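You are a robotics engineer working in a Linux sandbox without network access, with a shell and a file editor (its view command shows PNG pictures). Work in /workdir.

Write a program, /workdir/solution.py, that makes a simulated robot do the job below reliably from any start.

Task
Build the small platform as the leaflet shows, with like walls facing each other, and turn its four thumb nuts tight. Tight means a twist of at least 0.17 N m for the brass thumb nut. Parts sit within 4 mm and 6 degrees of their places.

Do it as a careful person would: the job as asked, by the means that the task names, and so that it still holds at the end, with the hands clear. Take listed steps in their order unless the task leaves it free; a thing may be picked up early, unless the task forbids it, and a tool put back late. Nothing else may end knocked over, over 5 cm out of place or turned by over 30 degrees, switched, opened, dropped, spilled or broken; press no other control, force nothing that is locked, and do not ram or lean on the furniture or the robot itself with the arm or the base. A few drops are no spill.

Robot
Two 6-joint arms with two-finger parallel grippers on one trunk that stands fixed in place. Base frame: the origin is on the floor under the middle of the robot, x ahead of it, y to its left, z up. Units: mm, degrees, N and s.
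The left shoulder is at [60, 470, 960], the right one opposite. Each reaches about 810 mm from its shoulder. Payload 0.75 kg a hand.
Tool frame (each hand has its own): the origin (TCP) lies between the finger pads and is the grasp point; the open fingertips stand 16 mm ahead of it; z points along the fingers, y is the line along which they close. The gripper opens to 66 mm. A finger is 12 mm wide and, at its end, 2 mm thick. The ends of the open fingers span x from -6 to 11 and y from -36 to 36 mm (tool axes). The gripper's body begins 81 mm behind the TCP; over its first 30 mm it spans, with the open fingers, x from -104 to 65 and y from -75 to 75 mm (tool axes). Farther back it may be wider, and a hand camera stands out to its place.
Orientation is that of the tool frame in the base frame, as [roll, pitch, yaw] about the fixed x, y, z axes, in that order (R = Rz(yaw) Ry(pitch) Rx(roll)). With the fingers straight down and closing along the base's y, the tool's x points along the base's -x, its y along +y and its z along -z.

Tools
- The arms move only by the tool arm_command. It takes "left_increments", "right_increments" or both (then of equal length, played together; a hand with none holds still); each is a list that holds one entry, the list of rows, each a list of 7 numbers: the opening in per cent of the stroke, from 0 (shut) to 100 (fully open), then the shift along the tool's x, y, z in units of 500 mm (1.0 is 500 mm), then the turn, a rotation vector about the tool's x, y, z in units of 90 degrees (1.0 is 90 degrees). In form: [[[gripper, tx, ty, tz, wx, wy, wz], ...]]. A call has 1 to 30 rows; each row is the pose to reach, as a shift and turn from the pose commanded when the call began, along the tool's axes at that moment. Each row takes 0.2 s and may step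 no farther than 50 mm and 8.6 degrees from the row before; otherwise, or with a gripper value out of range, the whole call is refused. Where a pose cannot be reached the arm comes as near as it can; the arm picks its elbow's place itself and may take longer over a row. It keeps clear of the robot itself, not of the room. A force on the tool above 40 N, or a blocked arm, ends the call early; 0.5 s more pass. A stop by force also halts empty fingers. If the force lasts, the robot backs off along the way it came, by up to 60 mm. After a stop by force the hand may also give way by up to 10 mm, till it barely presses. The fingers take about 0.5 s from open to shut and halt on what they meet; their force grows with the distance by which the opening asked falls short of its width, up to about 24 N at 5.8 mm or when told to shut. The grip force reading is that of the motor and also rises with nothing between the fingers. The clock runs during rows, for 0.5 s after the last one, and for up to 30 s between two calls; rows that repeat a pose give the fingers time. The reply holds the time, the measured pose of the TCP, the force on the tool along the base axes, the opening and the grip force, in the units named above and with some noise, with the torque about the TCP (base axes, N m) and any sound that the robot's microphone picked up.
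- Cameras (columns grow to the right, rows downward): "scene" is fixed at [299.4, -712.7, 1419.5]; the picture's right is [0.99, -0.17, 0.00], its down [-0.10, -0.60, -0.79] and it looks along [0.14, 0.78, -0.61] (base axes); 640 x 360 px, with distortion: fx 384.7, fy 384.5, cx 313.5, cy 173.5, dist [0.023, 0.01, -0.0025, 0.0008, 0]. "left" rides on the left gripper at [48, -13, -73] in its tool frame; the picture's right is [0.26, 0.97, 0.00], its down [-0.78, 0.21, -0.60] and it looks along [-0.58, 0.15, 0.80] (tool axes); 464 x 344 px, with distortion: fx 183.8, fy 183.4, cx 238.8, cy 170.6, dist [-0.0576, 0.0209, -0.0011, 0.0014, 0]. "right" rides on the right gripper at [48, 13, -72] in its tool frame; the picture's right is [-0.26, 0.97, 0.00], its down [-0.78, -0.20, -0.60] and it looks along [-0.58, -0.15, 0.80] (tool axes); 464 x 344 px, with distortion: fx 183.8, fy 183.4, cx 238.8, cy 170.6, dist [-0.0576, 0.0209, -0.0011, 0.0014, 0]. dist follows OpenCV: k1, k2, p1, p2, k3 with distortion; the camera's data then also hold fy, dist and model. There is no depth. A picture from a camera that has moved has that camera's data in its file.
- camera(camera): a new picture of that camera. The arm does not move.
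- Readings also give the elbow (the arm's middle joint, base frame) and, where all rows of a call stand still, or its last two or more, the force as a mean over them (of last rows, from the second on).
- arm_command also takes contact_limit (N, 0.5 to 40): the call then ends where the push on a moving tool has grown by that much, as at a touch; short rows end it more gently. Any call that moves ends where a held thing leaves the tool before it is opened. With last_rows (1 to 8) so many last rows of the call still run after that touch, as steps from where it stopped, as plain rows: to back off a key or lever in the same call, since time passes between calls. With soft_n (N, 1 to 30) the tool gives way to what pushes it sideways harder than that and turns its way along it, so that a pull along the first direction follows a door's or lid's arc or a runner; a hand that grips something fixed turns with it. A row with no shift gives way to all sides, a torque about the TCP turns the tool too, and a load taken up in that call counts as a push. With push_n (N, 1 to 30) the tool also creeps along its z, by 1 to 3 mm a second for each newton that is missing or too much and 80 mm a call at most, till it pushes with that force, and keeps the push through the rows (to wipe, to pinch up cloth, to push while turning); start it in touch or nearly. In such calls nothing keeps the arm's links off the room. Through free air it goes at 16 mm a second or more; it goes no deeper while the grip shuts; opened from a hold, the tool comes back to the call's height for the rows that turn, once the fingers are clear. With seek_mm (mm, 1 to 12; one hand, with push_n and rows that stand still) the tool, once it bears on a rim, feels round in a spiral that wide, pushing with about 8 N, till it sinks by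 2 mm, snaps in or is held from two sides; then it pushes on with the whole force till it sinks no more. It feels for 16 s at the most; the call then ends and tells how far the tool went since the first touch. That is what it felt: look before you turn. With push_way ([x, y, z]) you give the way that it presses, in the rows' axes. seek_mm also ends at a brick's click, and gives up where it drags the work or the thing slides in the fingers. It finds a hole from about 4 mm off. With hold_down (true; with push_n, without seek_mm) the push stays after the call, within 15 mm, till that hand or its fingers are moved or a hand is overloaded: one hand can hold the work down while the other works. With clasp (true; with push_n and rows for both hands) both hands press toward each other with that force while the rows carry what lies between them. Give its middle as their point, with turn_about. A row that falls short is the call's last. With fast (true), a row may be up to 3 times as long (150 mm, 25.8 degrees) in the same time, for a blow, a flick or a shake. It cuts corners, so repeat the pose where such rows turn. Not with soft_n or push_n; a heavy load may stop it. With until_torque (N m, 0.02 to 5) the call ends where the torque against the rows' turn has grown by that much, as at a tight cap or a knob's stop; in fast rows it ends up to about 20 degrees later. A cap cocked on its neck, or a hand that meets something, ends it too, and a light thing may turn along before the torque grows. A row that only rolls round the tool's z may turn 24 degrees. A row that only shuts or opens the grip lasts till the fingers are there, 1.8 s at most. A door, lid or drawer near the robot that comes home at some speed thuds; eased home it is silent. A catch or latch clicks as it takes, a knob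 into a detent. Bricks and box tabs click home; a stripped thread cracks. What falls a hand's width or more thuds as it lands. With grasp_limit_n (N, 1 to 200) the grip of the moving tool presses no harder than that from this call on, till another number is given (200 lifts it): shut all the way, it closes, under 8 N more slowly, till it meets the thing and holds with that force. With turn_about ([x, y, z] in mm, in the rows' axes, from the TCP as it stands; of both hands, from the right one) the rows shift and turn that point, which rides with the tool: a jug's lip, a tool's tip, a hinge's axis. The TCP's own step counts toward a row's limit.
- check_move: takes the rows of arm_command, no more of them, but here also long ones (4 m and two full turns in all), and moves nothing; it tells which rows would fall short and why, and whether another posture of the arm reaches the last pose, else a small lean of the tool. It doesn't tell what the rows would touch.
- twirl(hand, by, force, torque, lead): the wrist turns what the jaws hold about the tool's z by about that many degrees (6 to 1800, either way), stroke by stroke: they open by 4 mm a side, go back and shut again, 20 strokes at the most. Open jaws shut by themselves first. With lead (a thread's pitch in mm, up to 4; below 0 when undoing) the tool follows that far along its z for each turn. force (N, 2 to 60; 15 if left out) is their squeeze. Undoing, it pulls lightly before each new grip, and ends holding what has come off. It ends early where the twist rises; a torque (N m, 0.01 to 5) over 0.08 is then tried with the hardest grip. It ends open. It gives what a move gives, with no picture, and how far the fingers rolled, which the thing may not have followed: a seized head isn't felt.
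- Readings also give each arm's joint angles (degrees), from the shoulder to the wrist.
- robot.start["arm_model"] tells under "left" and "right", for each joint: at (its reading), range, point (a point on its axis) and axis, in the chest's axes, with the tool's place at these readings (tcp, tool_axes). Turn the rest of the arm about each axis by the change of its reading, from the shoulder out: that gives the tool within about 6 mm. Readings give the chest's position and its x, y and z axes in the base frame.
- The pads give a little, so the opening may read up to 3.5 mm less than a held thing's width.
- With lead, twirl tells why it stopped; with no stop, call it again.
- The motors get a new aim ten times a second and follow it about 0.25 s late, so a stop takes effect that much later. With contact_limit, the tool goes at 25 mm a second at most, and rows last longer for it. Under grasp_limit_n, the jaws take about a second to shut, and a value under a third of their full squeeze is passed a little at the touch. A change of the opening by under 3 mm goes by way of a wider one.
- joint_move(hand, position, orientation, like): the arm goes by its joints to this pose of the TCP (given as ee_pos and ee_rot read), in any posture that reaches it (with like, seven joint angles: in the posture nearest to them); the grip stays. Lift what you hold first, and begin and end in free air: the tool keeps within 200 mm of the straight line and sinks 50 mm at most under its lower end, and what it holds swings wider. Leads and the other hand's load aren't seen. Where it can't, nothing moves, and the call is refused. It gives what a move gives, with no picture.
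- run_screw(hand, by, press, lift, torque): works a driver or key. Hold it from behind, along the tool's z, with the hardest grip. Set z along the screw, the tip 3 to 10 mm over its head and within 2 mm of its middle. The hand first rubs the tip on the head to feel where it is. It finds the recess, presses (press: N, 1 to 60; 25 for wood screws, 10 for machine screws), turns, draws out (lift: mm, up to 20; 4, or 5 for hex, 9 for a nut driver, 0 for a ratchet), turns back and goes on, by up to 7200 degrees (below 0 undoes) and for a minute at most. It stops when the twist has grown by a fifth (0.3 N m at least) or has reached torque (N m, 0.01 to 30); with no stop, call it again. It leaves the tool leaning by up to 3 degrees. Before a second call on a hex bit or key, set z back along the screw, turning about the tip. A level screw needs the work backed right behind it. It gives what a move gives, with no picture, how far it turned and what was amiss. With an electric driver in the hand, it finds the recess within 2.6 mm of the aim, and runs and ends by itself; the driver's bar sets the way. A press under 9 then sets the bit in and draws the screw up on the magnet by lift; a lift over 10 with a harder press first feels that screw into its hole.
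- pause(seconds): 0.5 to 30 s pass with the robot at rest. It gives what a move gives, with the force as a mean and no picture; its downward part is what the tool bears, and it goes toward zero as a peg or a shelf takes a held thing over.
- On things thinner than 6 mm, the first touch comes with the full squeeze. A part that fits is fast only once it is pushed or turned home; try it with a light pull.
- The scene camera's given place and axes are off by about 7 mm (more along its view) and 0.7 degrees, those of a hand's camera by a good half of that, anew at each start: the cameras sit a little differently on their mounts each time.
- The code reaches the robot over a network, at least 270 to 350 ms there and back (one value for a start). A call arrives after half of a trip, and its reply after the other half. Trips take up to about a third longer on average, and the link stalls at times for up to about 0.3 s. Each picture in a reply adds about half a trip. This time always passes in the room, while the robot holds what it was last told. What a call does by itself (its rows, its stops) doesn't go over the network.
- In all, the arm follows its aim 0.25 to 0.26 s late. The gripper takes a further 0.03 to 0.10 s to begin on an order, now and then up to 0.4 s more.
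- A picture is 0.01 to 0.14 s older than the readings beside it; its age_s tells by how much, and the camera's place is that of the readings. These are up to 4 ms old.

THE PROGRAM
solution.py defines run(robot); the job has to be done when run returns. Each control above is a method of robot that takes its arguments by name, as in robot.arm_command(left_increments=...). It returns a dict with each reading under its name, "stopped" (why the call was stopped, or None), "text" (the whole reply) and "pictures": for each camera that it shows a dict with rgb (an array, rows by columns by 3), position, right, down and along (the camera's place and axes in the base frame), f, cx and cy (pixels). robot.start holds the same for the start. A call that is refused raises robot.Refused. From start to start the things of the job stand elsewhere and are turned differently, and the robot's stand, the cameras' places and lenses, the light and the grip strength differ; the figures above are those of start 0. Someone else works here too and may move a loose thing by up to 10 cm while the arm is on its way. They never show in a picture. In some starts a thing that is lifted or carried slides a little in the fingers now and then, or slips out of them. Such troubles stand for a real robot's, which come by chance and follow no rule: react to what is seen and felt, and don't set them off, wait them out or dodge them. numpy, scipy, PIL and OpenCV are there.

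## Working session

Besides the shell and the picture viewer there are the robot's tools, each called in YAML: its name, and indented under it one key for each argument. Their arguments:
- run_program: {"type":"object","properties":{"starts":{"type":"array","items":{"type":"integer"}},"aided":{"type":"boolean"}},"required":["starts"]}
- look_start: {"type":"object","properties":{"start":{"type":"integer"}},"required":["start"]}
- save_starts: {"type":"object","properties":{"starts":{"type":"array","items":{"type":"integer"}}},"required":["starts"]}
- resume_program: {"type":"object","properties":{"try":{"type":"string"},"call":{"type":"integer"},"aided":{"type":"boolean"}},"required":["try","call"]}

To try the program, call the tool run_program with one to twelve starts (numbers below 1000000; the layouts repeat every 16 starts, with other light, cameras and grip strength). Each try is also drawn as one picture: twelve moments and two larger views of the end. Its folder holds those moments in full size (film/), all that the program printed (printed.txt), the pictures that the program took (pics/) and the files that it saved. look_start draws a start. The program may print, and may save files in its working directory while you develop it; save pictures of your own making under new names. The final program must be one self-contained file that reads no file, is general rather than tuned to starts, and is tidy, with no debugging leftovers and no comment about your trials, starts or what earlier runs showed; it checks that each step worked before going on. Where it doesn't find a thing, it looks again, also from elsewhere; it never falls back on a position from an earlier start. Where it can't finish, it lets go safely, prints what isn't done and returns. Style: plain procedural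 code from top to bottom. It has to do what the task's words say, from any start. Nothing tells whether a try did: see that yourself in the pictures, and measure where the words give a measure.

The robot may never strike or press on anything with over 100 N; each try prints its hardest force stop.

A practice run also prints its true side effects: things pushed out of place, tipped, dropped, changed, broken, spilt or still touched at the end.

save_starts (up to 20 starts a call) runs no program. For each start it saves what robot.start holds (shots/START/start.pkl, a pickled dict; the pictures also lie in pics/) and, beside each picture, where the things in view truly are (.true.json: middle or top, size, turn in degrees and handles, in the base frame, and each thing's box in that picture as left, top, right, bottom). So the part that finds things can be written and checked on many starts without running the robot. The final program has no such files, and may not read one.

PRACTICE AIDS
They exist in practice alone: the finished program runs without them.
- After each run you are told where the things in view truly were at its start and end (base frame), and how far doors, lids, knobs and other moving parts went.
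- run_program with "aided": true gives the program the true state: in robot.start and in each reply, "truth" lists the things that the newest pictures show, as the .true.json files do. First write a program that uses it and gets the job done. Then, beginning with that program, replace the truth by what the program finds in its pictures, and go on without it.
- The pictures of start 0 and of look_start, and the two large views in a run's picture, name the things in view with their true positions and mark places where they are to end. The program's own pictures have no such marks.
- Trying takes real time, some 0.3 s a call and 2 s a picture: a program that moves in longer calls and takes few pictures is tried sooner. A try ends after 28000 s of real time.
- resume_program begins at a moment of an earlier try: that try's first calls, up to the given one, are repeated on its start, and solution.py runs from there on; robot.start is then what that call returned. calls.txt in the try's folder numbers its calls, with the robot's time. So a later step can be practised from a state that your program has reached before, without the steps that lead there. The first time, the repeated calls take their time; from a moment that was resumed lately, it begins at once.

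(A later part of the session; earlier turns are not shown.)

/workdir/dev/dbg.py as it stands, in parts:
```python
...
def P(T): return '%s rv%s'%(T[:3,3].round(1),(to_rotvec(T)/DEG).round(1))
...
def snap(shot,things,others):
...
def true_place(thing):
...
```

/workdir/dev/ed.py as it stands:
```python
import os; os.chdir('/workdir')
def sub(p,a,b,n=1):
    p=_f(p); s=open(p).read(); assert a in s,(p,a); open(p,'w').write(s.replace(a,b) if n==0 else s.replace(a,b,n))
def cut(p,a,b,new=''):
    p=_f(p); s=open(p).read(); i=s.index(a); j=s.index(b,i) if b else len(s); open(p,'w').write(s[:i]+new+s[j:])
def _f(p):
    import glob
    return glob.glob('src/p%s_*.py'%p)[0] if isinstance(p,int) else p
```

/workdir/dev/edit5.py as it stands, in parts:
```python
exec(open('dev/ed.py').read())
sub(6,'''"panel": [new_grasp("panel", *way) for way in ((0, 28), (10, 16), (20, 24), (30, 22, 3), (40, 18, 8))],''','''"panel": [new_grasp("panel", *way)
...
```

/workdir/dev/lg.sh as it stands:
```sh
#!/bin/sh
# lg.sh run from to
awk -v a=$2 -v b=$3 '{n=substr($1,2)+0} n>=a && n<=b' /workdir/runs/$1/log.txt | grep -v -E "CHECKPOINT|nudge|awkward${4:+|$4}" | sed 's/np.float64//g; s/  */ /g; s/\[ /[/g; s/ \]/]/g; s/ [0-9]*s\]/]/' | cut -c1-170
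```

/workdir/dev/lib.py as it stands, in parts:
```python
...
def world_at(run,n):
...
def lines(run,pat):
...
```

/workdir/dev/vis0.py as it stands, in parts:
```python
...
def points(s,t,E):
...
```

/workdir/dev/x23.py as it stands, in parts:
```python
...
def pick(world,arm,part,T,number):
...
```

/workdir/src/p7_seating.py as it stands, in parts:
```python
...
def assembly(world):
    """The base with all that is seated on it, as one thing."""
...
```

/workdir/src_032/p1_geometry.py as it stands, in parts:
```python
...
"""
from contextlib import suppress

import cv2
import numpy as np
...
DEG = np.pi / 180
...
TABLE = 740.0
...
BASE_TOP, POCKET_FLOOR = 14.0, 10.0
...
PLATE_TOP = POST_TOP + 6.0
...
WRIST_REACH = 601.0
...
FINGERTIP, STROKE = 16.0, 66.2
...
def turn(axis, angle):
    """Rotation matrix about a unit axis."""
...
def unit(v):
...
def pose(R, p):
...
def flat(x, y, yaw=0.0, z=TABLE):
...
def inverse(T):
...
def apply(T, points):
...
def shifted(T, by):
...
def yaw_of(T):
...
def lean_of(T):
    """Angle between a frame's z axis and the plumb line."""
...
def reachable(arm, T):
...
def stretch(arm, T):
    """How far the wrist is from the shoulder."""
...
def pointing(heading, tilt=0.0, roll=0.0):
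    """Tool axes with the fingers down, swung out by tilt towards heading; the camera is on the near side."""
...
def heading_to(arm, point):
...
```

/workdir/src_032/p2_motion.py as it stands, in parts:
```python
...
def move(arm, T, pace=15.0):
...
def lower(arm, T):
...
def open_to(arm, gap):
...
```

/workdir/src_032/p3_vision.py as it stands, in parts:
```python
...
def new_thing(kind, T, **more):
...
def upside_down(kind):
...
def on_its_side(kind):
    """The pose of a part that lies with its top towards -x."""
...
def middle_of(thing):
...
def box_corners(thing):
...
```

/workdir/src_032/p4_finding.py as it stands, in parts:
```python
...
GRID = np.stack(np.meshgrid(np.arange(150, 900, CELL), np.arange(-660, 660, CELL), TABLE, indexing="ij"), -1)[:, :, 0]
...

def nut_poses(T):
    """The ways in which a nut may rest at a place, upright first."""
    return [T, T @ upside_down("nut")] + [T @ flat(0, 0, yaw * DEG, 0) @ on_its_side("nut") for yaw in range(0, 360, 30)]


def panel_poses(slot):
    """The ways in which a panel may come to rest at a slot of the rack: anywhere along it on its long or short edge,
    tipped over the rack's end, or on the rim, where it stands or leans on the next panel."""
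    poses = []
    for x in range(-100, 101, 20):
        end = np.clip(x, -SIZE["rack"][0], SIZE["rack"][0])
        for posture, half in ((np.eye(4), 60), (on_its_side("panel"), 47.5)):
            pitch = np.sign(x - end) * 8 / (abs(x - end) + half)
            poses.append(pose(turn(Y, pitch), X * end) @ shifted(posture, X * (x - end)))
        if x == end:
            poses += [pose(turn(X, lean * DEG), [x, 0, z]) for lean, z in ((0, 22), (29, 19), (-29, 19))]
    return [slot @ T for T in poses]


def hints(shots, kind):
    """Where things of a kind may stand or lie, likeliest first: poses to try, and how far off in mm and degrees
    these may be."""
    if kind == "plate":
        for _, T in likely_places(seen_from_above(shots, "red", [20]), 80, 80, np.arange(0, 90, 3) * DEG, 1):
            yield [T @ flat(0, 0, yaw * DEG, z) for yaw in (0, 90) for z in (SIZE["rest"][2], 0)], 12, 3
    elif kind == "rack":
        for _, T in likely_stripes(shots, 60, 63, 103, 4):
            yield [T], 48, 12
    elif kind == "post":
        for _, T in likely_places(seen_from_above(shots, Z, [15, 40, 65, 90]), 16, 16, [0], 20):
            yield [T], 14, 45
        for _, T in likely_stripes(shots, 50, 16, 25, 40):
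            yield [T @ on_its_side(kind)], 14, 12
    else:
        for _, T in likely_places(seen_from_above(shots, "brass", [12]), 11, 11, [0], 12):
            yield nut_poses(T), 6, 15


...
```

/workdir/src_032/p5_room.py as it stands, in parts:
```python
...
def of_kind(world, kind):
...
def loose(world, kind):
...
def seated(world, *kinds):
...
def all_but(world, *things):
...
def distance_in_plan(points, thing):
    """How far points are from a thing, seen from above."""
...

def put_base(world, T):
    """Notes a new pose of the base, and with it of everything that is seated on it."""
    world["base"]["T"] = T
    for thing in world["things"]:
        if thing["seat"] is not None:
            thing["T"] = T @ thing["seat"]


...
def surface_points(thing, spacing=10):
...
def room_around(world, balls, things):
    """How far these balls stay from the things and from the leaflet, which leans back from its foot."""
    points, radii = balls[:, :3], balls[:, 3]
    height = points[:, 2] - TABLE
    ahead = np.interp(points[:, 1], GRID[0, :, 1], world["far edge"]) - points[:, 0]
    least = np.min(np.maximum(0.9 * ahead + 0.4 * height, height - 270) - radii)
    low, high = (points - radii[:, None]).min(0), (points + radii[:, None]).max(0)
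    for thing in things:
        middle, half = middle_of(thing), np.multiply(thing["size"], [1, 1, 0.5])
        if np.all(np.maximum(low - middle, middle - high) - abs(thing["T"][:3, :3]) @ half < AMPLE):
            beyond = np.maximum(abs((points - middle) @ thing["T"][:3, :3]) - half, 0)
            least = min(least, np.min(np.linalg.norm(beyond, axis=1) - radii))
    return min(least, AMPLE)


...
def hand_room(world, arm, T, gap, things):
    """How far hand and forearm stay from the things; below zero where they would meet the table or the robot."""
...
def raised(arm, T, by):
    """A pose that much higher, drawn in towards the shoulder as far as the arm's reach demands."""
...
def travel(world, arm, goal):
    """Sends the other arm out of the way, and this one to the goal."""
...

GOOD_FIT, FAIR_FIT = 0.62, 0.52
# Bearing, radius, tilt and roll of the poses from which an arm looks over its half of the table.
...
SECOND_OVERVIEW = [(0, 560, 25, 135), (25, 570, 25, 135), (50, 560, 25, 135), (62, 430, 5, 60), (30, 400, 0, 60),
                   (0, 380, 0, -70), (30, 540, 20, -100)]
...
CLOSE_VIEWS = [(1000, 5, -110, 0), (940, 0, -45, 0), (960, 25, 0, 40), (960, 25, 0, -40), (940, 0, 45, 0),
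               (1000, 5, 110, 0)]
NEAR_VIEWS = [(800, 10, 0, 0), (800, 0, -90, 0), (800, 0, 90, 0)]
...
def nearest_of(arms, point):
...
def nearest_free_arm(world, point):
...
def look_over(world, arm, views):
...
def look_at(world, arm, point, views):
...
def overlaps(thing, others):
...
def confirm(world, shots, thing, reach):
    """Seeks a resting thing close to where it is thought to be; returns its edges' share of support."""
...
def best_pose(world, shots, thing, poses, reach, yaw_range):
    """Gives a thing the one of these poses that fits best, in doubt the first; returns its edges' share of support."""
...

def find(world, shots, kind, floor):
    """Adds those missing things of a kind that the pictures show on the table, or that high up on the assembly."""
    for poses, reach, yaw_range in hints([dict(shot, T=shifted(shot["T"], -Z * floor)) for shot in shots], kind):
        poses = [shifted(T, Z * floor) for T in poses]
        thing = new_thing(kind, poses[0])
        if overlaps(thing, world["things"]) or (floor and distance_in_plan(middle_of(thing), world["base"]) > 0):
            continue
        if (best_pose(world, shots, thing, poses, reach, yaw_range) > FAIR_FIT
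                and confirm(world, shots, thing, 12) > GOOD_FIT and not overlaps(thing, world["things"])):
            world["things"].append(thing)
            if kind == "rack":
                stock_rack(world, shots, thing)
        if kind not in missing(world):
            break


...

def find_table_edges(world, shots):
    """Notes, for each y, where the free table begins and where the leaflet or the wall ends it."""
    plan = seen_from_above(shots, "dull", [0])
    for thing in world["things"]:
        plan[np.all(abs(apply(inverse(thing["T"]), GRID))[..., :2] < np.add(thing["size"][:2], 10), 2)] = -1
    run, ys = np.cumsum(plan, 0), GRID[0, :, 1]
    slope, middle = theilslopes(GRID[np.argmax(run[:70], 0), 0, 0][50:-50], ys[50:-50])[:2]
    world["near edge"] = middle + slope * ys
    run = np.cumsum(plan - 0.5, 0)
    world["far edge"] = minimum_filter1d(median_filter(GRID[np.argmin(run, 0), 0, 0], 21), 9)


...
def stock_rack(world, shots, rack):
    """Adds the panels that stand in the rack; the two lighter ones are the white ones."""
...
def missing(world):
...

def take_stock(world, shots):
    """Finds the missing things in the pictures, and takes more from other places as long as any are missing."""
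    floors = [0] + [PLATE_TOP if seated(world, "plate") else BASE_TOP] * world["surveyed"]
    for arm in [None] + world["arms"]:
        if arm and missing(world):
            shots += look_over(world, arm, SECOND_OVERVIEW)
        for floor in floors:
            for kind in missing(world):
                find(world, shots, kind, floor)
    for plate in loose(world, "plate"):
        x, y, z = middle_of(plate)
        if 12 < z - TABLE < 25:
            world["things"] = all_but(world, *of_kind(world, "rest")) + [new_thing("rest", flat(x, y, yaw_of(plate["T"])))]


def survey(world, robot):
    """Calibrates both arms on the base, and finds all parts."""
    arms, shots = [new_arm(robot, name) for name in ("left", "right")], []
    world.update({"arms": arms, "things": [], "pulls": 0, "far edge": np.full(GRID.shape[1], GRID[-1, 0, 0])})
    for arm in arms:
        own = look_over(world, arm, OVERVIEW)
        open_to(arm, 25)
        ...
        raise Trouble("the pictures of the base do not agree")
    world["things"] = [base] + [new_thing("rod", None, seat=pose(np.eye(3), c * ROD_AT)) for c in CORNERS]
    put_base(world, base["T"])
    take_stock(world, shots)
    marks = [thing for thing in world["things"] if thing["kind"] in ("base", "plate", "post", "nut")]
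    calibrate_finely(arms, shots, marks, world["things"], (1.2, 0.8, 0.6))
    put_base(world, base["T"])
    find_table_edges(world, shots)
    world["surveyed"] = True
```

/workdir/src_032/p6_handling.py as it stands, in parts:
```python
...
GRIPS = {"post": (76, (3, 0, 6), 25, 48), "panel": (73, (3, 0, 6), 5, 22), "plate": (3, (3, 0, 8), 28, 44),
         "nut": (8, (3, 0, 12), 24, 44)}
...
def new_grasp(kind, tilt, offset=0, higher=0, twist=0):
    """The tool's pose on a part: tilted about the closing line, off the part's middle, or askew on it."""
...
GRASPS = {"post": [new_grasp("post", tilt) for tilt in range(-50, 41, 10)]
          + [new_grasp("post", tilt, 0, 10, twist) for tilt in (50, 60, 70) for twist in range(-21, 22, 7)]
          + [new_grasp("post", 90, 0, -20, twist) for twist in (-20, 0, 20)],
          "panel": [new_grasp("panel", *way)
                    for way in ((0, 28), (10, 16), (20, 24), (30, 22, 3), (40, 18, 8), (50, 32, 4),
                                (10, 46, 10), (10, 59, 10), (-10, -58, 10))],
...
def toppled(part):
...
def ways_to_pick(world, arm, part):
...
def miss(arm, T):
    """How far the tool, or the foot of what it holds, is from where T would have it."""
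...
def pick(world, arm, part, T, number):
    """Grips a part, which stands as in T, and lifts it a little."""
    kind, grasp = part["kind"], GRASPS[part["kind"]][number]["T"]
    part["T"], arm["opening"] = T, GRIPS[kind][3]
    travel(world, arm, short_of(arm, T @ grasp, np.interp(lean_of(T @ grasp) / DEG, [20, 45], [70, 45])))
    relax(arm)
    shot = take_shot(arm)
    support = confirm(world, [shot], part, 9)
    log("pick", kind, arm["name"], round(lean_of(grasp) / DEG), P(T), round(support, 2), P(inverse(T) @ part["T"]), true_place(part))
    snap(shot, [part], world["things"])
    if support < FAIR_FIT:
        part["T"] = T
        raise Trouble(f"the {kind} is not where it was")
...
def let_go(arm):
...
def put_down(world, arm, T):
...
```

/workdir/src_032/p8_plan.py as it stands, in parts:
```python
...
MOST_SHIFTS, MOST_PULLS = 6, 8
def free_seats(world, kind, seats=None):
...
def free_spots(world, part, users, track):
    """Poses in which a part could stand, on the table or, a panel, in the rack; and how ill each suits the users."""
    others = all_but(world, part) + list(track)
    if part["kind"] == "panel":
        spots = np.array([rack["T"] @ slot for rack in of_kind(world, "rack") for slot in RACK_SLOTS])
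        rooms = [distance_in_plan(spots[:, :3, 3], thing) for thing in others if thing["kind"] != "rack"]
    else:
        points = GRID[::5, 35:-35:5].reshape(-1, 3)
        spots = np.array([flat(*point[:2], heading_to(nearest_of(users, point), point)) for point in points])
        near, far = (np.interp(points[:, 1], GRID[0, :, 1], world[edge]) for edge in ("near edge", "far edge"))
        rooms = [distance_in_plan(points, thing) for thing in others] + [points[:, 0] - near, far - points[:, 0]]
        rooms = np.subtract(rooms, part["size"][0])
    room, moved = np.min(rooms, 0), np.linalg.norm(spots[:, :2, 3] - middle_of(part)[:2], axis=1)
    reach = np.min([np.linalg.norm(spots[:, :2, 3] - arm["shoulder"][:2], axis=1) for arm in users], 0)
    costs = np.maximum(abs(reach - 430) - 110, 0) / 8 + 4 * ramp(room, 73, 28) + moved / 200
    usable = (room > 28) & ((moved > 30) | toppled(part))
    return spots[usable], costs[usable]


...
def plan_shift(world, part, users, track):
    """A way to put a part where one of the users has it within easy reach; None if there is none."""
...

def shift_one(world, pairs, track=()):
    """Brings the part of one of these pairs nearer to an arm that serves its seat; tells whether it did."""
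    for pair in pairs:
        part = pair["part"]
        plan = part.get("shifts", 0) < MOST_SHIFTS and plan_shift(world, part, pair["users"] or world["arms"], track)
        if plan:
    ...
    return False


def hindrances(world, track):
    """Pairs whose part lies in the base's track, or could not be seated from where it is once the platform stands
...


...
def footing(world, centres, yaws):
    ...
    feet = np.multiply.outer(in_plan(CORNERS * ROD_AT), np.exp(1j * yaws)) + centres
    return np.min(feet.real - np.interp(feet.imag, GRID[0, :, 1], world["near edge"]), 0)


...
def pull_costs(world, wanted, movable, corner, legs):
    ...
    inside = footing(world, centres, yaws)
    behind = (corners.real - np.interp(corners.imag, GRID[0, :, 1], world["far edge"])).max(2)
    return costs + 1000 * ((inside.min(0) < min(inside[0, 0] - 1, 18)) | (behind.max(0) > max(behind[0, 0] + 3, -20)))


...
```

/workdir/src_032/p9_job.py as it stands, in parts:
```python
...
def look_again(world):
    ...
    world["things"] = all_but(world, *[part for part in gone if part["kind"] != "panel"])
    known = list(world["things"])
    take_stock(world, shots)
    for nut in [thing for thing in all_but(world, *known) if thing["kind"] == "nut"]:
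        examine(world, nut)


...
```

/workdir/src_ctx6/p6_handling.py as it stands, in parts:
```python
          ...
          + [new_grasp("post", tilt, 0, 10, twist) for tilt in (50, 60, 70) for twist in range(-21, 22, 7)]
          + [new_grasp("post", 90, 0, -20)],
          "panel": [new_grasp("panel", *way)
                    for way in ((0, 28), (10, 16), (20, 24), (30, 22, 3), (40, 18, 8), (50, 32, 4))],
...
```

```bash
cd /workdir; cat dev/c1.py | head -60; cat > dev/i4.py <<'E'
# toppled parts at realistic places: is there a plan?
exec(open('/workdir/dev/lib.py').read())
log=lambda *a:None
import re
rng=np.random.default_rng(int(sys.argv[1])); kind=sys.argv[3]; posture=sys.argv[4]
runs=[d[5:] for d in sorted(glob.glob('runs/032_start*')+glob.glob('runs/029_start*')) if not d.endswith('34')]
picks=[(r,n,l) for r in runs for n,l in lines(r,'pick '+kind)]
def cases(N):
  for trial in range(N):
    r,n,l=picks[rng.integers(len(picks))]; w=world_at(r,n)
    home=np.array([float(x) for x in re.findall(r'\[(.*?)\]',l)[1].split()])
    p=min(loose(w,kind),key=lambda p:np.linalg.norm(p['T'][:3,3]-home))
    for _ in range(50):
        a=rng.uniform(0,6.3); d=rng.uniform(55,105) if kind=='post' else rng.uniform(10,60) if posture=='down' else rng.uniform(10,200)
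        p['T']=flat(*(home+turn(Z,a)@X*d)[:2],a+(rng.normal()*.4 if kind=='post' else rng.uniform(0,6.3)))@(on_its_side(kind) if posture=='side' else upside_down(kind))
        pts=apply(p['T'],surface_points(p)); room,nb=min((distance_in_plan(pts,t).min(),t['kind']) for t in all_but(w,p))
        if room>0 and np.all(pts[:,0]<np.interp(pts[:,1],GRID[0,:,1],w['far edge'])): break
    yield r,n,w,p,room,nb
if __name__=='__main__':
  tally={}
  for r,n,w,p,room,nb in cases(int(sys.argv[2])):
    m=middle_of(p); out=[]; ax=p['T'][:3,2].copy()
    if m[0]<w['near edge'][165]: out=['FLOOR']
    else:
      for _ in range(5):
        if not toppled(p): out.append('OK'); break
        pl=plan_shift(w,p,w['arms'],())
        if not pl and 'plan_rake' in globals():
            rk=plan_rake(w,p)
            if rk: out.append('rake'); p['T']=shifted(p['T'],rk[-1]); continue
        if not pl: out.append('NOPLAN'+('-picks' if any(ways_to_pick(w,a,p) for a in w['arms']) else '')); break
        a,s,k,T=pl; G=GRASPS[kind][k]['T']; out.append('%s%d'%(a['name'][0],np.arctan2(G[0,2],-G[2,2])/DEG)); p['T']=T
    tally[out[-1]]=tally.get(out[-1],0)+1
    arm=nearest_of(w['arms'],m); v=(m-arm['shoulder'])*[1,1,0]
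    if out[-1] not in('OK','FLOOR'): print(r,n,m[:2].round(),'r',round(np.linalg.norm(v)),'ang',round(np.arccos(abs(unit(v)@ax))/DEG),'room',round(room),nb,*out,flush=True)
  print(tally)
E
(timeout 500 python3 dev/i4.py 0 100 post side > /tmp/a.txt &  timeout 500 python3 dev/i4.py 0 40 nut down > /tmp/b.txt; wait); cat /tmp/a.txt /tmp/b.txt
```

```text
# kinematic dry run of the planner on the true layouts
exec(open('/workdir/dev/lib.py').read())
NOISE=float(os.environ.get('NOISE',0)); rng=np.random.default_rng(int(os.environ.get('SEED',0)))
def true_world(st):
    truth={}
    for f in glob.glob(f'/workdir/shots/{st}/**/*.true.json',recursive=True):
        d=json.load(open(f)); d=d['things'] if isinstance(d,dict) else d
        for t in d: truth[t['name'],tuple(t['centre'])]=t
    rb=Fake(); rb.start=pickle.load(open(f'/workdir/shots/{st}/start.pkl','rb'))
    w={'arms':[new_arm(rb,n) for n in('left','right')],'things':[],'pulls':0,'far edge':np.full(GRID.shape[1],900.)}
    for t in truth.values():
        n=t['name']; x,y,z=t['centre']; a=t['yaw']*DEG
        if 'base' in n: w['base']=new_thing('base',flat(x,y,a)); w['things']+=[w['base']]+[new_thing("rod",None,seat=pose(np.eye(3),c*ROD_AT)) for c in CORNERS]
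        elif 'post' in n: w['things'].append(new_thing('post',flat(x,y,a)))
        elif 'nut' in n: w['things'].append(new_thing('nut',flat(x,y,0)))
        elif 'wall' in n: w['things'].append(new_thing('panel',flat(x,y,a,748),colour=n.split()[0]))
        elif 'rack' in n: w['things'].append(new_thing('rack',flat(x,y,a+90*DEG)))
        elif 'top plate' in n: w['things']+=[new_thing('plate',flat(x,y,a+90*DEG,756)),new_thing('rest',flat(x,y,a+90*DEG))]
    put_base(w,w['base']['T'])
    for a in w['arms']: a['shoulder']+=float(os.environ.get('BACK',0))*np.array([-.8,-.6*a['side'],0])
    w['near edge']=np.full(GRID.shape[1],min(340,min(t['T'][0,3] for t in w['things'])-45))
    w['near edge'],w['far edge']=pickle.load(open('/workdir/dev/edges.pkl','rb'))[int(st)]
    return w
def dry(w,verbose=False):
    g=globals(); out=[]
    g['log']=(lambda *a:print('    ',*a)) if verbose else (lambda *a:None)
    def pick(world,arm,part,T,n): arm['part']=part; arm['n']=n; arm['from']=T
    def tl(arm): return round(lean_of(GRASPS[arm['part']['kind']][arm['n']]['T'])/DEG)
    def put_down(world,arm,T): out.append('shift %s%s%d(%d,%d>%d,%d)'%(arm['part']['kind'][0],arm['name'][0].upper(),tl(arm),*arm['from'][:2,3],*T[:2,3])); arm['part']['T']=T
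    def seat_part(world,arm,seat): out.append('%s%s%d'%(arm['part']['kind'][:2],arm['name'][0].upper(),tl(arm))); arm['part']['seat']=seat; put_base(world,world['base']['T'])
    def pull(world,way,goal): out.append('PULL%s>(%d,%d,%d)'%([int(np.linalg.norm(d)) for d in np.diff(way,axis=0)],*goal[:2,3],wrap(yaw_of(goal),90*DEG)/DEG)); put_base(world,twisted(goal,NOISE*np.r_[rng.normal(size=2)*2,0,0,0,rng.normal()*min(4,np.linalg.norm(np.diff(way,axis=0),axis=1).sum()/30)*DEG],apply(inverse(goal),way[-1]))); world['pulls']+=1
    def tighten(world,nut):
        arm=nearest_free_arm(world,nut['T'][:3,3]); out.append('t%d'%round(lean_of(hand_on(arm,middle_of(nut),[1,0,12]))/DEG)); nut['twist']=.25
    g.update(pick=pick,put_down=put_down,seat_part=seat_part,pull=pull,tighten=tighten)
    try:
        for _ in range(60):
            if not undone(w): break
            advance(w)
        else: out.append('LOOP')
    except Trouble as e: out.append('TROUBLE %s'%e)
    return ' '.join(out)
if __name__=='__main__':
    for st in sys.argv[1:]:
        t=time.time(); print(st,dry(true_world(st),len(sys.argv)==2),'%.0fs'%(time.time()-t),flush=True)
032_start59 180 [608. 177.] r 621 ang 52 room 41 rack NOPLAN
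032_start63 106 [ 616. -120.] r 658 ang 36 room 32 post NOPLAN
032_start54 236 [ 645. -146.] r 670 ang 81 room 57 nut NOPLAN
029_start42 195 [526. -85.] r 605 ang 56 room 40 nut NOPLAN
032_start49 102 [ 381. -184.] r 431 ang 79 room 11 post NOPLAN
032_start53 152 [ 321. -225.] r 357 ang 13 room 8 plate NOPLAN
029_start47 62 [654. -37.] r 735 ang 65 room 69 post NOPLAN
029_start40 256 [ 632. -135.] r 663 ang 65 room 125 base NOPLAN
032_start63 62 [583. -70.] r 659 ang 38 room 2 post NOPLAN
029_start46 277 [519.   4.] r 656 ang 5 room 48 base NOPLAN
029_start44 249 [ 699. -196.] r 696 ang 60 room 81 plate NOPLAN
032_start63 62 [648. -57.] r 719 ang 77 room 55 post NOPLAN
029_start47 144 [638. 409.] r 580 ang 34 room 3 rack NOPLAN
029_start36 82 [ 687. -197.] r 683 ang 83 room 10 post NOPLAN
032_start55 62 [432. 278.] r 421 ang 37 room 1 rack NOPLAN
029_start47 104 [ 575. -143.] r 610 ang 52 room 20 nut NOPLAN
032_start62 238 [517.  61.] r 615 ang 13 room 51 base NOPLAN
029_start47 62 [606. -91.] r 665 ang 65 room 13 post NOPLAN
029_start39 262 [547. -42.] r 646 ang 1 room 67 plate NOPLAN
029_start47 62 [648. -72.] r 711 ang 50 room 65 post NOPLAN
032_start49 102 [ 536. -236.] r 532 ang 38 room 6 nut NOPLAN
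032_start57 80 [ 498. -118.] r 562 ang 66 room 7 post NOPLAN
{'NOPLAN': 22, 'OK': 73, 'FLOOR': 5}
032_start52 671 [437. 171.] r 481 ang 90 room 23 rack NOPLAN
{'OK': 39, 'NOPLAN': 1}
```

```bash
cd /workdir; cp -r src src_033; cat > /tmp/e.py <<'E'
exec(open('dev/ed.py').read())
sub(6,'''          + [new_grasp("post", 90, 0, -20, twist) for twist in (-20, 0, 20)],
''','''          + [new_grasp("post", tilt, offset, higher) for offset in (0, 12)
             for tilt, higher in ((55, 0), (90, -20), (90, 10), (110, 10), (130, 10), (145, 10))],
''')
sub('dev/i4.py','''        if not pl and 'plan''','''        if not pl and len(loose(w,'post'))>1:
            for o,s in zip([o for o in loose(w,'post') if o is not p],free_seats(w,'post')): o['seat']=s
            put_base(w,world_at(r,9999)['base']['T'] if min(distance_in_plan(apply(p['T'],surface_points(p)),world_at(r,9999)['base']))>5 else w['base']['T']); pl=plan_shift(w,p,w['arms'],())
        if not pl and 'plan''')
E
python3 /tmp/e.py; (timeout 500 python3 dev/i4.py 0 100 post side > /tmp/a.txt &  timeout 500 python3 dev/i4.py 0 100 nut side > /tmp/b.txt; wait); cat /tmp/a.txt /tmp/b.txt
```

```text
032_start54 236 [ 645. -146.] r 670 ang 81 room 57 nut NOPLAN
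029_start47 62 [654. -37.] r 735 ang 65 room 69 post NOPLAN
029_start40 256 [ 632. -135.] r 663 ang 65 room 125 base NOPLAN
029_start44 249 [ 699. -196.] r 696 ang 60 room 81 plate NOPLAN
032_start63 62 [648. -57.] r 719 ang 77 room 55 post NOPLAN
029_start47 144 [638. 409.] r 580 ang 34 room 3 rack NOPLAN
029_start36 82 [ 687. -197.] r 683 ang 83 room 10 post NOPLAN
029_start47 62 [606. -91.] r 665 ang 65 room 13 post NOPLAN
029_start47 62 [648. -72.] r 711 ang 50 room 65 post NOPLAN
{'OK': 86, 'NOPLAN': 9, 'FLOOR': 5}
032_start52 671 [488.  54.] r 597 ang 17 room 10 base NOPLAN
032_start57 522 [232. 304.] r 241 ang 63 room 83 rack NOPLAN
029_start42 532 [539.  -3.] r 670 ang 46 room 107 base NOPLAN
029_start44 99 [610. 162.] r 631 ang 26 room 78 rack NOPLAN
029_start39 505 [428. 330.] r 395 ang 88 room 11 rack NOPLAN
032_start52 561 [413. 249.] r 416 ang 89 room 3 nut NOPLAN
032_start54 276 [ 711. -212.] r 701 ang 38 room 175 plate NOPLAN
032_start54 276 [683.  -4.] r 778 ang 17 room 187 base NOPLAN
029_start47 509 [608. -28.] r 705 ang 43 room 129 base NOPLAN
029_start40 500 [520. 132.] r 571 ang 70 room 12 rack NOPLAN
032_start62 542 [487.  38.] r 609 ang 28 room 49 base NOPLAN
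032_start57 522 [292. 172.] r 379 ang 24 room 17 base NOPLAN
{'OK': 75, 'NOPLAN': 12, 'FLOOR': 13}
```

```bash
cd /workdir; cat > dev/i5.py <<'E'
exec(open('/workdir/dev/lib.py').read())
import re
for d in sorted(glob.glob('runs/033_start*')):
    r=d[5:]; w=world_at(r,9999); seen=set()
    for n,l in lines(r,'hint (post|nut)'):
        if n<70: continue
        xy=np.array([float(x) for x in re.findall(r'\[(.*?)\]',l)[1].split()]); s=max(int(x) for x in l.split(']')[-1].split())
        key=tuple((xy/15).round())
        if s>54 and key not in seen: seen.add(key); print(r[-2:],n,l.split()[3],xy.round(),s,'beyond far %d'%(xy[0]-np.interp(xy[1],GRID[0,:,1],w['far edge'])))
E
python3 dev/i5.py
```

```text
64 120 post [ 700. -183.  740.] 83 beyond far -197
64 120 post [ 460. -139.  740.] 86 beyond far -437
64 120 post [ 381. -179.  740.] 86 beyond far -516
64 120 nut [ 555. -144.  740.] 87 beyond far -343
64 120 nut [538. -80. 740.] 90 beyond far -360
64 120 nut [448. 164. 740.] 88 beyond far -322
64 120 nut [442.  96. 740.] 86 beyond far -332
64 120 post [827.  48. 740.] 63 beyond far 48
64 182 nut [429. 198. 756.] 92 beyond far -337
64 300 nut [412. 279. 740.] 87 beyond far -350
64 300 nut [367. 373. 752.] 82 beyond far -391
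64 489 nut [ 411. -379.  740.] 83 beyond far -487
64 489 post [487. -33. 740.] 67 beyond far -299
64 489 post [798.  57. 752.] 59 beyond far 19
64 489 post [ 690. -218.  752.] 80 beyond far -208
65 120 post [ 388. -257.  740.] 86 beyond far -510
65 120 post [ 288. -154.  740.] 87 beyond far -410
65 120 post [ 439. -175.  740.] 84 beyond far -258
65 120 post [ 459. -230.  740.] 85 beyond far -276
65 120 nut [ 555. -206.  740.] 85 beyond far -143
65 120 nut [299. 288. 740.] 86 beyond far -599
65 120 nut [ 291. -315.  740.] 88 beyond far -606
65 120 nut [336.  40. 756.] 90 beyond far -366
65 288 nut [364. 370. 752.] 84 beyond far -533
65 288 post [ 284. -136.  740.] 56 beyond far -414
65 288 post [ 737. -115.  740.] 57 beyond far 39
65 288 post [ 286. -166.  740.] 62 beyond far -412
65 288 post [ 439. -169.  740.] 66 beyond far -259
65 288 post [ 236. -236.  752.] 87 beyond far -592
65 396 post [ 707. -115.  752.] 60 beyond far 8
66 124 post [623. 176. 740.] 79 beyond far -103
66 124 post [ 340. -169.  740.] 83 beyond far -558
66 124 post [360. -83. 740.] 78 beyond far -337
66 124 nut [ 667. -158.  740.] 83 beyond far -230
66 124 nut [ 354. -354.  740.] 82 beyond far -544
66 124 nut [345. 381. 740.] 82 beyond far -552
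66 124 nut [431. 433. 740.] 83 beyond far -467
66 124 post [393.  78. 752.] 78 beyond far -321
66 353 post [304. 113. 740.] 64 beyond far -413
66 353 post [642. 180. 752.] 78 beyond far -83
66 832 nut [ 640. -109.  740.] 81 beyond far -61
66 845 nut [ 643. -109.  756.] 82 beyond far -58
67 119 post [ 345. -304.  740.] 84 beyond far -553
67 119 post [278. -85. 740.] 86 beyond far -351
67 119 post [ 482. -117.  740.] 86 beyond far -259
67 119 post [ 526. -173.  740.] 84 beyond far -372
67 119 nut [ 635. -161.  740.] 87 beyond far -263
67 119 nut [521. 154. 740.] 86 beyond far -125
67 119 nut [ 585. -193.  740.] 81 beyond far -312
67 119 nut [328.  42. 740.] 72 beyond far -309
67 185 nut [566. 244. 752.] 83 beyond far -88
67 310 nut [ 644. -163.  740.] 86 beyond far -254
67 310 post [677.  -3. 740.] 56 beyond far 42
67 310 post [ 625. -102.  752.] 82 beyond far -5
68 123 post [ 457. -167.  740.] 85 beyond far -441
68 123 post [ 631. -173.  740.] 81 beyond far -266
68 123 post [ 762. -236.  740.] 75 beyond far -136
68 123 nut [416. 222. 740.] 81 beyond far -298
68 123 nut [350. 225. 740.] 84 beyond far -364
68 123 nut [327. 124. 740.] 83 beyond far -375
68 123 nut [363.  69. 740.] 84 beyond far -334
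68 123 post [245.  24. 752.] 78 beyond far -449
68 258 post [ 571. -297.  740.] 79 beyond far -326
68 258 post [ 350. -178.  740.] 82 beyond far -548
68 258 nut [389. 320. 740.] 80 beyond far -332
68 258 nut [358. 114. 756.] 88 beyond far -343
68 421 nut [390. 412. 752.] 78 beyond far -508
68 421 post [306. -45. 740.] 71 beyond far -383
68 421 post [711.   9. 752.] 58 beyond far 17
68 421 post [710.   7. 752.] 57 beyond far 16
68 421 post [ 501. -403.  752.] 58 beyond far -397
68 553 nut [390. 413. 752.] 78 beyond far -508
69 142 post [389. 500. 740.] 88 beyond far -509
69 142 post [ 321. -159.  740.] 85 beyond far -577
69 142 post [ 400. -139.  740.] 86 beyond far -497
69 142 post [ 386. -199.  740.] 87 beyond far -512
69 142 nut [421. -90. 740.] 88 beyond far -477
69 142 nut [375. 223. 740.] 83 beyond far -315
69 142 nut [508. -32. 740.] 88 beyond far -190
69 142 nut [363. 382. 740.] 88 beyond far -327
69 264 nut [ 512. -180.  740.] 91 beyond far -386
69 264 nut [ 571. -340.  740.] 85 beyond far -327
69 264 post [387. 510. 740.] 62 beyond far -510
69 264 post [ 402. -151.  740.] 62 beyond far -495
69 264 post [ 243. -170.  752.] 87 beyond far -654
69 264 post [337. -62. 752.] 83 beyond far -560
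69 349 post [708.  73. 752.] 63 beyond far 13
70 121 post [ 578. -118.  740.] 79 beyond far -262
70 121 post [ 458. -148.  740.] 82 beyond far -439
70 121 post [450. 272. 740.] 83 beyond far -264
70 121 nut [632. -30. 740.] 78 beyond far -70
70 121 nut [393. 473. 740.] 77 beyond far -505
70 121 nut [309.  17. 740.] 84 beyond far -394
70 121 nut [464. 376. 740.] 81 beyond far -433
70 121 post [720.   2. 752.] 56 beyond far 18
70 151 post [ 457. -157.  740.] 60 beyond far -441
70 214 nut [316.  59. 756.] 81 beyond far -389
70 516 nut [ 372. -160.  740.] 80 beyond far -526
70 516 nut [383. 343. 752.] 73 beyond far -404
70 670 post [446. -65. 740.] 56 beyond far -256
70 670 post [ 561. -345.  752.] 55 beyond far -336
70 747 post [310. -37. 754.] 70 beyond far -392
70 762 post [ 562. -344.  752.] 55 beyond far -335
71 119 post [595.  12. 740.] 79 beyond far -55
71 119 post [303. 120. 740.] 85 beyond far -342
71 119 post [346. -42. 740.] 83 beyond far -307
71 119 nut [279. -44. 740.] 84 beyond far -374
71 119 nut [411. 313. 740.] 83 beyond far -231
71 119 nut [321.  70. 740.] 83 beyond far -328
71 119 nut [231. -92. 740.] 82 beyond far -423
71 119 post [308. 131. 740.] 60 beyond far -337
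71 119 post [298. 109. 740.] 58 beyond far -347
71 119 post [349. -54. 740.] 57 beyond far -305
71 119 post [382. 374. 752.] 75 beyond far -491
71 249 post [390. 500. 740.] 84 beyond far -488
71 249 post [331. 280. 740.] 87 beyond far -311
71 249 post [370. 399. 740.] 85 beyond far -503
71 249 nut [364.  20. 756.] 86 beyond far -286
71 363 nut [ 578. -327.  752.] 72 beyond far -291
71 363 post [360. 498. 752.] 81 beyond far -517
71 833 nut [277. -45. 740.] 84 beyond far -376
72 162 post [ 692. -221.  740.] 81 beyond far -206
72 162 post [ 503. -197.  740.] 82 beyond far -395
72 162 post [ 587. -177.  740.] 84 beyond far -141
72 162 post [330. 160. 740.] 87 beyond far -371
72 162 nut [649. 241. 740.] 88 beyond far -53
72 162 nut [ 371. -239.  740.] 83 beyond far -526
72 162 nut [ 443. -158.  740.] 85 beyond far -255
72 162 nut [377. 217. 740.] 87 beyond far -325
72 221 nut [ 410. -199.  740.] 83 beyond far -487
72 315 post [330. 155. 740.] 55 beyond far -372
72 315 post [714. -58. 752.] 58 beyond far 16
72 315 post [ 507. -248.  752.] 80 beyond far -390
72 503 post [ 518. -215.  752.] 83 beyond far -379
72 881 nut [ 334. -280.  740.] 82 beyond far -563
72 894 nut [ 334. -280.  756.] 88 beyond far -563
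73 140 post [ 557. -195.  740.] 80 beyond far -317
73 140 post [519. -88. 740.] 80 beyond far -115
73 140 post [ 405. -119.  740.] 85 beyond far -229
73 140 nut [525. 214. 740.] 88 beyond far -100
73 140 nut [ 327. -143.  740.] 84 beyond far -306
73 140 nut [ 481. -174.  740.] 82 beyond far -393
73 140 nut [270. 210. 740.] 89 beyond far -356
73 140 post [514.  17. 752.] 81 beyond far -116
73 338 post [ 484. -124.  752.] 81 beyond far -150
73 677 nut [533. 196. 740.] 73 beyond far -93
73 722 nut [532. 200. 740.] 75 beyond far -94
73 889 nut [525. 220. 740.] 55 beyond far -100
73 972 nut [ 525. -189.  740.] 83 beyond far -349
73 985 nut [ 527. -189.  756.] 79 beyond far -347
```

```bash
cd /workdir; dev/lg.sh 033_start73 639 935 "hint|again (panel|plate)|  base|locate|inspect" | grep -E "pick|shut|examined|lifted|TROUBLE|grip|STOP" | head -40; dev/lg.sh 033_start67 119 215 | grep -E "pick|shut|examined|lifted|TROUBLE|grip|STOP"; dev/lg.sh 033_start72 160 230 | grep -E "pick|shut|examined|lifted|TROUBLE|grip|STOP"
```

```text
[639] grip 0.89 [-0.4 0.3 0.1] rv[0. 1.2 -0.] gap 22.2 T(-0.5 2.8 -0.5 y154 t1)
[643] TROUBLE in seat practice drop
[643] TROUBLE practice drop
[681] pick nut left 0 [532.9 195.5 740.] rv[0. 0. -16.9] 0.59 [1.2 1.4 0.] rv[0. 0. 0.] T(1.4 3.4 -4.0 y-163 t90)
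[686] shut 16.0 [-0.04 0.42 2.09]
[687] lifted [-1.64 1.26 30.58]
[688] TROUBLE the nut is not in the fingers
[726] pick nut left 0 [531.6 199.5 740.] rv[0. 0. -25.4] 0.64 [1.5 -0.5 0.] rv[0. 0. 0.] T(1.7 2.4 -4.0 y162 t90)
[730] shut 16.1 [-0.39 -0.11 1.9]
[731] lifted [-1.9 0.98 31.47]
[732] TROUBLE the nut is not in the fingers
[770] pick nut left 0 [530.2 201.8 740.] rv[0. 0. -16.9] 0.66 [1.6 -0.9 0.] rv[0. 0. 0.] T(2.5 2.5 -4.0 y155 t90)
[775] shut 15.6 [-0.32 -0.18 0.37]
[776] lifted [-1.85 0.44 31.95]
[777] TROUBLE the nut is not in the fingers
[814] pick nut right 0 [326.8 -143. 740.] rv[0. 0. 43.1] 0.87 [-1.9 -1.1 0.] rv[0. 0. 0.] T(-0.9 0.8 0.0 y-57 t0)
[818] shut 22.4 [-0.11 0.12 0.48]
[819] lifted [-0.61 -1.07 33.23]
[820] grip 0.89 [2.3 0.2 0.7] rv[0.1 -0.4 -0.1] gap 22.4 T(0.2 2.4 0.4 y-57 t0)
[825] grip 0.94 [0. 0.1 0.3] rv[-0.1 -1.2 0.] gap 22.4 T(-0.3 1.4 0.8 y-31 t0)
[832] grip 0.93 [-0. -0. -0.3] rv[0. 0.4 -0.] gap 22.4 T(-0.3 2.6 0.2 y-31 t1)
[834] grip 0.94 [0.1 -0. -0.1] rv[-0. -0.6 -0.] gap 22.4 T(-0.3 2.2 0.4 y-31 t0)
[836] grip 0.93 [0.2 -0. -0.1] rv[-0. -0.5 -0.] gap 22.4 T(-0.4 2.3 0.3 y-32 t0)
[848] pick nut left 0 [528.6 203. 740.] rv[0. 0. -25.4] 0.65 [2. -1. 0.] rv[0. 0. 0.] T(2.0 2.3 -4.0 y164 t90)
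[853] shut 15.7 [0.45 0.29 1.95]
[854] lifted [-0.77 0.79 31.61]
[855] TROUBLE the nut is not in the fingers
[893] pick nut left 0 [525.4 220.1 740.] rv[0. 0. -16.9] 0.86 [1.7 9. 0.] rv[0. 0. 0.] T(-1.3 2.2 0.0 y113 t0)
[899] shut 22.6 [0.39 -0.42 1.68]
[900] lifted [-2.03 1.64 30.96]
[901] grip 0.85 0.86 [-0.1 -0.2 0.2] rv[-0.2 0.7 -0.] gap 22.6 T(-0.7 3.0 -0.5 y113 t1)
[906] grip 0.97 [0.1 0. -0.1] rv[0.2 -0.9 -0.] gap 22.6 T(0.4 2.5 -0.1 y110 t0)
[911] grip 0.95 [-0. -0.1 -0.] rv[-0.1 -0. 0.] gap 22.6 T(0.0 2.0 -0.4 y110 t0)
[913] grip 0.96 [0.1 0. -0.1] rv[0. -0.2 -0.] gap 22.3 T(0.0 2.2 -0.7 y111 t0)
[915] grip 0.96 [-0. -0. 0.] rv[-0. -0.1 0.] gap 22.3 T(-0.0 2.2 -0.6 y111 t0)
[927] pick nut right 0 [480.1 -174.5 740.] rv[0. 0. 25.3] 0.77 [-0.1 -0.2 0.] rv[0. 0. 0.] T(0.2 2.3 0.0 y92 t0)
[932] shut 22.2 [-0.17 -0.84 1.44]
[933] lifted [-0.56 -0.04 33.1]
[934] grip 0.9 [-0. -0.7 -0.1] rv[-0.1 0.9 0.1] gap 22.2 T(1.2 2.4 -0.5 y92 t0)
[122] pick nut left 0 [328.4 41.9 740.] rv[0. 0. -90.] 0.67 [-1.5 -1.1 0.] rv[0. 0. 0.] T(-3.6 1.4 -4.0 y43 t90)
[126] shut 24.9 [0.44 -0.76 1.67]
[127] lifted [-0.57 0.7 32.56]
[128] grip 0.47 0.58 0.62 [4.1 0.7 2.] rv[0.1 -14.8 -0.1] gap 24.9 T(-2.9 -1.2 -2.4 y43 t90)
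[133] grip 0.58 0.62 0.62 [-0.6 0.3 0.7] rv[-0. 2.7 0.] gap 24.6 T(-3.8 1.8 -2.8 y114 t100)
[138] TROUBLE the nut is not in the fingers
[198] examined 6 90 T(-4.1 0.8 0.0 y-23 t90)
[166] pick nut right 0 [443. -157.7 740.] rv[0. 0. -8.4] 0.84 [-0.1 -0.8 0.] rv[0. 0. 0.] T(-4.2 0.5 0.0 y-28 t0)
[171] shut 0.0 [-0.5 -0.62 1.67]
[172] lifted [-0.27 0.2 35.12]
[173] TROUBLE the nut is not in the fingers
```

```bash
cd /workdir; cat > /tmp/e.py <<'E'
exec(open('dev/ed.py').read())
sub(6,'''          + [new_grasp("post", tilt, offset, higher) for offset in (0, 12)
             for tilt, higher in ((55, 0), (90, -20), (90, 10), (110, 10), (130, 10), (145, 10))],
''','''          + [new_grasp("post", 90, 0, -20)],
''')
cut(4,'def nut_poses','def panel_poses','''def resting_poses(kind, T):
    """The ways in which a nut or a post may rest at a place, upright first."""
    return [T, T @ upside_down(kind)] + [T @ flat(0, 0, yaw * DEG, 0) @ on_its_side(kind) for yaw in range(0, 360, 30)]


''')
sub(4,'yield nut_poses(T), 6, 15','yield resting_poses(kind, T), 6, 15')
cut(5,'def find(','def find_table_edges','''def candidates(world, shots, kind, floor):
    """Support and thing for each find of a kind on the table, or that high up on the assembly."""
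    for poses, reach, yaw_range in hints([dict(shot, T=shifted(shot["T"], -Z * floor)) for shot in shots], kind):
        poses = [shifted(T, Z * floor) for T in poses]
        thing = new_thing(kind, poses[0])
        if overlaps(thing, world["things"]) or (floor and distance_in_plan(middle_of(thing), world["base"]) > 0):
            continue
        if best_pose(world, shots, thing, poses, reach, yaw_range) > FAIR_FIT:
            yield confirm(world, shots, thing, 12), thing


def adopt(world, shots, thing):
    """Adds a find to the known things, if one is missing and there is room for it."""
    x, y, _ = middle_of(thing)
    if thing["kind"] in missing(world) and not overlaps(thing, world["things"]) and x < edge_at(world, "far", y) + 5:
        world["things"].append(thing)
        if thing["kind"] == "rack":
            stock_rack(world, shots, thing)


def examine(world, part):
    """Looks from close by which way a nut or a post lies."""
    x, y, z = middle_of(part)
    floor = max(height for height in (0, BASE_TOP, PLATE_TOP) if TABLE + height < z)
    shots = look_at(world, nearest_free_arm(world, middle_of(part)), middle_of(part), NEAR_VIEWS + CLOSE_VIEWS[1:4])
    best_pose(world, shots, part, resting_poses(part["kind"], flat(x, y, 0, TABLE + floor)), 12, 15)
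    part["examined"] = True
    for shot in shots[:3]: snap(shot, [part], world["things"])
    log("examined", len(shots), round(np.arccos(np.clip(part["T"][2, 2], -1, 1)) / DEG), true_place(part))


''')
cut(5,'def take_stock','    for plate in loose','''def take_stock(world, shots):
    """Finds the missing things in the pictures, and takes more from other places as long as any are missing. Doubtful
    finds count only if nothing better turns up."""
    floors, doubtful = [0] + [PLATE_TOP if seated(world, "plate") else BASE_TOP] * world["surveyed"], []
    for arm in [None] + world["arms"]:
        if arm and missing(world):
            shots += look_over(world, arm, SECOND_OVERVIEW)
            doubtful = []
        for floor in floors:
            for kind in missing(world):
                for support, thing in candidates(world, shots, kind, floor):
                    log("found", kind, round(support, 2), P(thing["T"]))
                    if support > SURE_FIT:
                        adopt(world, shots, thing)
                    elif support > GOOD_FIT:
                        doubtful.append((support, thing))
                    if kind not in missing(world):
                        break
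    for _, thing in sorted(doubtful, key=lambda find: -find[0]):
        adopt(world, shots, thing)
''')
sub(5,'GOOD_FIT, FAIR_FIT = 0.62, 0.52','SURE_FIT, GOOD_FIT, FAIR_FIT = 0.7, 0.62, 0.52')
sub(5,'''def put_base(world''','''def edge_at(world, which, y):
    """The x at which the free table begins ("near") or ends ("far")."""
    return np.interp(y, GRID[0, :, 1], world[which + " edge"])


def put_base(world''')
sub(5,'np.interp(points[:, 1], GRID[0, :, 1], world["far edge"])','edge_at(world, "far", points[:, 1])')
sub(8,'near, far = (np.interp(points[:, 1], GRID[0, :, 1], world[edge]) for edge in ("near edge", "far edge"))','near, far = (edge_at(world, which, points[:, 1]) for which in ("near", "far"))')
sub(8,'np.interp(feet.imag, GRID[0, :, 1], world["near edge"])','edge_at(world, "near", feet.imag)')
sub(8,'np.interp(corners.imag, GRID[0, :, 1], world["far edge"])','edge_at(world, "far", corners.imag)')
sub(5,'''    world["surveyed"] = True
''','''    for nut in of_kind(world, "nut"):
        nut["examined"] = nut["T"][2, 2] > 0.9
    world["surveyed"] = True
''')
sub(6,'''    part["T"], arm["opening"] = T, GRIPS[kind][3]
''','''    part["T"], part["examined"], arm["opening"] = T, False, GRIPS[kind][3]
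''')
sub(9,'''    known = list(world["things"])
    take_stock(world, shots)
    for nut in [thing for thing in all_but(world, *known) if thing["kind"] == "nut"]:
        examine(world, nut)
''','''    take_stock(world, shots)
    for nut in loose(world, "nut"):
        if not nut.get("examined"):
            examine(world, nut)
''')
cut(8,'def shift_one','def hindrances','''def plan_fetch(world, part):
    """Arm and tool poses for pinching a toppled part anyhow, with the fingers wide open, and for laying it on a free
    spot; None if even that cannot be done."""
    half, options = part["size"][2] / 2, []
    top = apply(part["T"], box_corners(part))[:, 2].max()
    for arm, along, depth in product(world["arms"], {half, min(half, 24), max(half, 2 * half - 24)}, (18, 9)):
        tips = np.r_[apply(part["T"], Z * along)[:2], max(top - depth, TABLE + 5)]
        for swing, tilt in product(range(-90, 91, 15), range(0, 61, 10)):
            R = pointing(heading_to(arm, tips) + swing * DEG, tilt * DEG)
            T = pose(R, tips - R @ [3, 0, FINGERTIP])
            if stretch(arm, T) < WRIST_REACH and reachable(arm, T) and reachable(arm, raised(arm, T, 170)):
                room = min(hand_room(world, arm, raised(arm, T, up), STROKE, world["things"]) for up in (0, 40, 80))
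                if room > 2 and (depth > 12 or part["kind"] == "post"):
                    options.append((tilt / 10 + abs(along - half) / 8 - depth - room, arm, T, tilt))
    for _, arm, T, tilt in sorted(options, key=lambda option: option[0])[:6]:
        spots, costs = free_spots(world, part, [arm], [])
        for spot in spots[np.argsort(costs)[:200]]:
            R = pointing(yaw_of(spot), tilt * DEG)
            end = pose(R, np.r_[spot[:2, 3], middle_of(part)[2]] - R @ apply(inverse(T), middle_of(part)))
            if (stretch(arm, end) < WRIST_REACH and reachable(arm, end) and reachable(arm, raised(arm, end, 170))
                    and hand_room(world, arm, end, STROKE, all_but(world, part)) > 3):
                return arm, T, end
    return None


def fetch(world, part, arm, start, end):
    log("fetch", part["kind"], arm["name"], P(start), P(end))
    arm["opening"], part["home"] = STROKE, part["T"]
    travel(world, arm, raised(arm, start, 45))
    lower(arm, start)
    open_to(arm, 0)
    log("  shut", arm["gap"], miss(arm, start))
    arm["held"], arm["grip"] = part, inverse(start) @ part["T"]
    try:
        move(arm, raised(arm, start, 35), 6)
        travel(world, arm, raised(arm, end, 35))
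        lower(arm, end)
    finally:
        let_go(arm)
    part["T"] = end @ arm["grip"]
    examine(world, part)


def shift_one(world, pairs, track=()):
    """Brings the part of one of these pairs nearer to an arm that serves its seat; tells whether it did."""
    for pair in pairs:
        part = pair["part"]
        if part.get("shifts", 0) >= MOST_SHIFTS:
            continue
        plan = plan_shift(world, part, pair["users"] or world["arms"], track)
        makeshift = not plan and toppled(part) and part["kind"] in ("post", "nut") and plan_fetch(world, part)
        if plan or makeshift:
            part["shifts"] = part.get("shifts", 0) + 1
            if plan:
                arm, start, number, end = plan
                pick(world, arm, part, start, number)
                put_down(world, arm, end)
            else:
                fetch(world, part, *makeshift)
            return True
    return False


''')
sub(1,'from contextlib import suppress\n','from contextlib import suppress\nfrom itertools import product\n')
sub('dev/i4.py','''        if not pl and 'plan_rake' in globals():
            rk=plan_rake(w,p)
            if rk: out.append('rake'); p['T']=shifted(p['T'],rk[-1]); continue
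''','''        if not pl:
            t=time.time(); rk=plan_fetch(w,p)
            if rk:
                sk=np.arcsin(rk[1][:3,1]@p['T'][:3,2]); out.append('fetch%d/%d(%.0fs)'%(lean_of(rk[1])/DEG+.5,sk/DEG,time.time()-t)); p['T']=rk[2]@inverse(rk[1])@p['T']; continue
''')
sub('dev/i4.py',"if out[-1] not in('OK','FLOOR')","if out[-1] not in('OK','FLOOR') or 'fetch' in str(out)")
E
python3 /tmp/e.py; (timeout 550 python3 dev/i4.py 0 100 post side > /tmp/a.txt 2>&1 &  timeout 550 python3 dev/i4.py 0 100 nut side > /tmp/b.txt 2>&1; wait); cat /tmp/a.txt /tmp/b.txt
```

```text
032_start59 180 [608. 177.] r 621 ang 52 room 41 rack fetch10/-7(1s) l69 OK
032_start54 236 [ 645. -146.] r 670 ang 81 room 57 nut fetch30/52(0s) r-49 OK
029_start42 195 [526. -85.] r 605 ang 56 room 40 nut fetch0/-1(1s) r59 OK
032_start53 152 [ 321. -225.] r 357 ang 13 room 8 plate fetch10/16(1s) r70 OK
029_start47 62 [654. -37.] r 735 ang 65 room 69 post NOPLAN
029_start40 256 [ 632. -135.] r 663 ang 65 room 125 base fetch30/-22(0s) r-49 OK
029_start46 277 [519.   4.] r 656 ang 5 room 48 base fetch20/9(1s) l59 OK
029_start44 249 [ 699. -196.] r 696 ang 60 room 81 plate fetch30/46(0s) r-40 OK
032_start63 62 [648. -57.] r 719 ang 77 room 55 post NOPLAN
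029_start47 144 [638. 409.] r 580 ang 34 room 3 rack fetch30/-39(1s) l90 l69 OK
029_start36 82 [ 687. -197.] r 683 ang 83 room 10 post fetch30/-55(0s) r-40 OK
032_start55 62 [432. 278.] r 421 ang 37 room 1 rack fetch10/35(1s) l90 l-49 OK
029_start47 104 [ 575. -143.] r 610 ang 52 room 20 nut fetch10/6(1s) r59 OK
032_start62 238 [517.  61.] r 615 ang 13 room 51 base fetch10/1(1s) l59 OK
029_start47 62 [606. -91.] r 665 ang 65 room 13 post fetch30/21(0s) r-49 OK
029_start39 262 [547. -42.] r 646 ang 1 room 67 plate fetch20/0(1s) r90 r-49 OK
029_start47 62 [648. -72.] r 711 ang 50 room 65 post fetch30/51(0s) r-40 OK
{'OK': 93, 'FLOOR': 5, 'NOPLAN': 2}
032_start52 671 [488.  54.] r 597 ang 17 room 10 base NOPLAN
032_start57 522 [232. 304.] r 241 ang 63 room 83 rack fetch30/27(0s) l90 l-40 OK
029_start42 532 [539.  -3.] r 670 ang 46 room 107 base fetch30/-73(0s) l-89 l50 OK
029_start44 99 [610. 162.] r 631 ang 26 room 78 rack fetch20/71(0s) l-40 OK
029_start39 505 [428. 330.] r 395 ang 88 room 11 rack fetch10/-77(0s) l50 OK
032_start52 561 [413. 249.] r 416 ang 89 room 3 nut fetch0/-14(0s) l65 l-40 OK
032_start54 276 [ 711. -212.] r 701 ang 38 room 175 plate NOPLAN
032_start54 276 [683.  -4.] r 778 ang 17 room 187 base NOPLAN
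029_start47 509 [608. -28.] r 705 ang 43 room 129 base NOPLAN
029_start40 500 [520. 132.] r 571 ang 70 room 12 rack fetch10/-64(0s) l65 l-40 OK
032_start62 542 [487.  38.] r 609 ang 28 room 49 base fetch30/47(0s) l90 l-40 OK
032_start57 522 [292. 172.] r 379 ang 24 room 17 base fetch30/83(0s) l-40 OK
{'OK': 83, 'NOPLAN': 4, 'FLOOR': 13}
```

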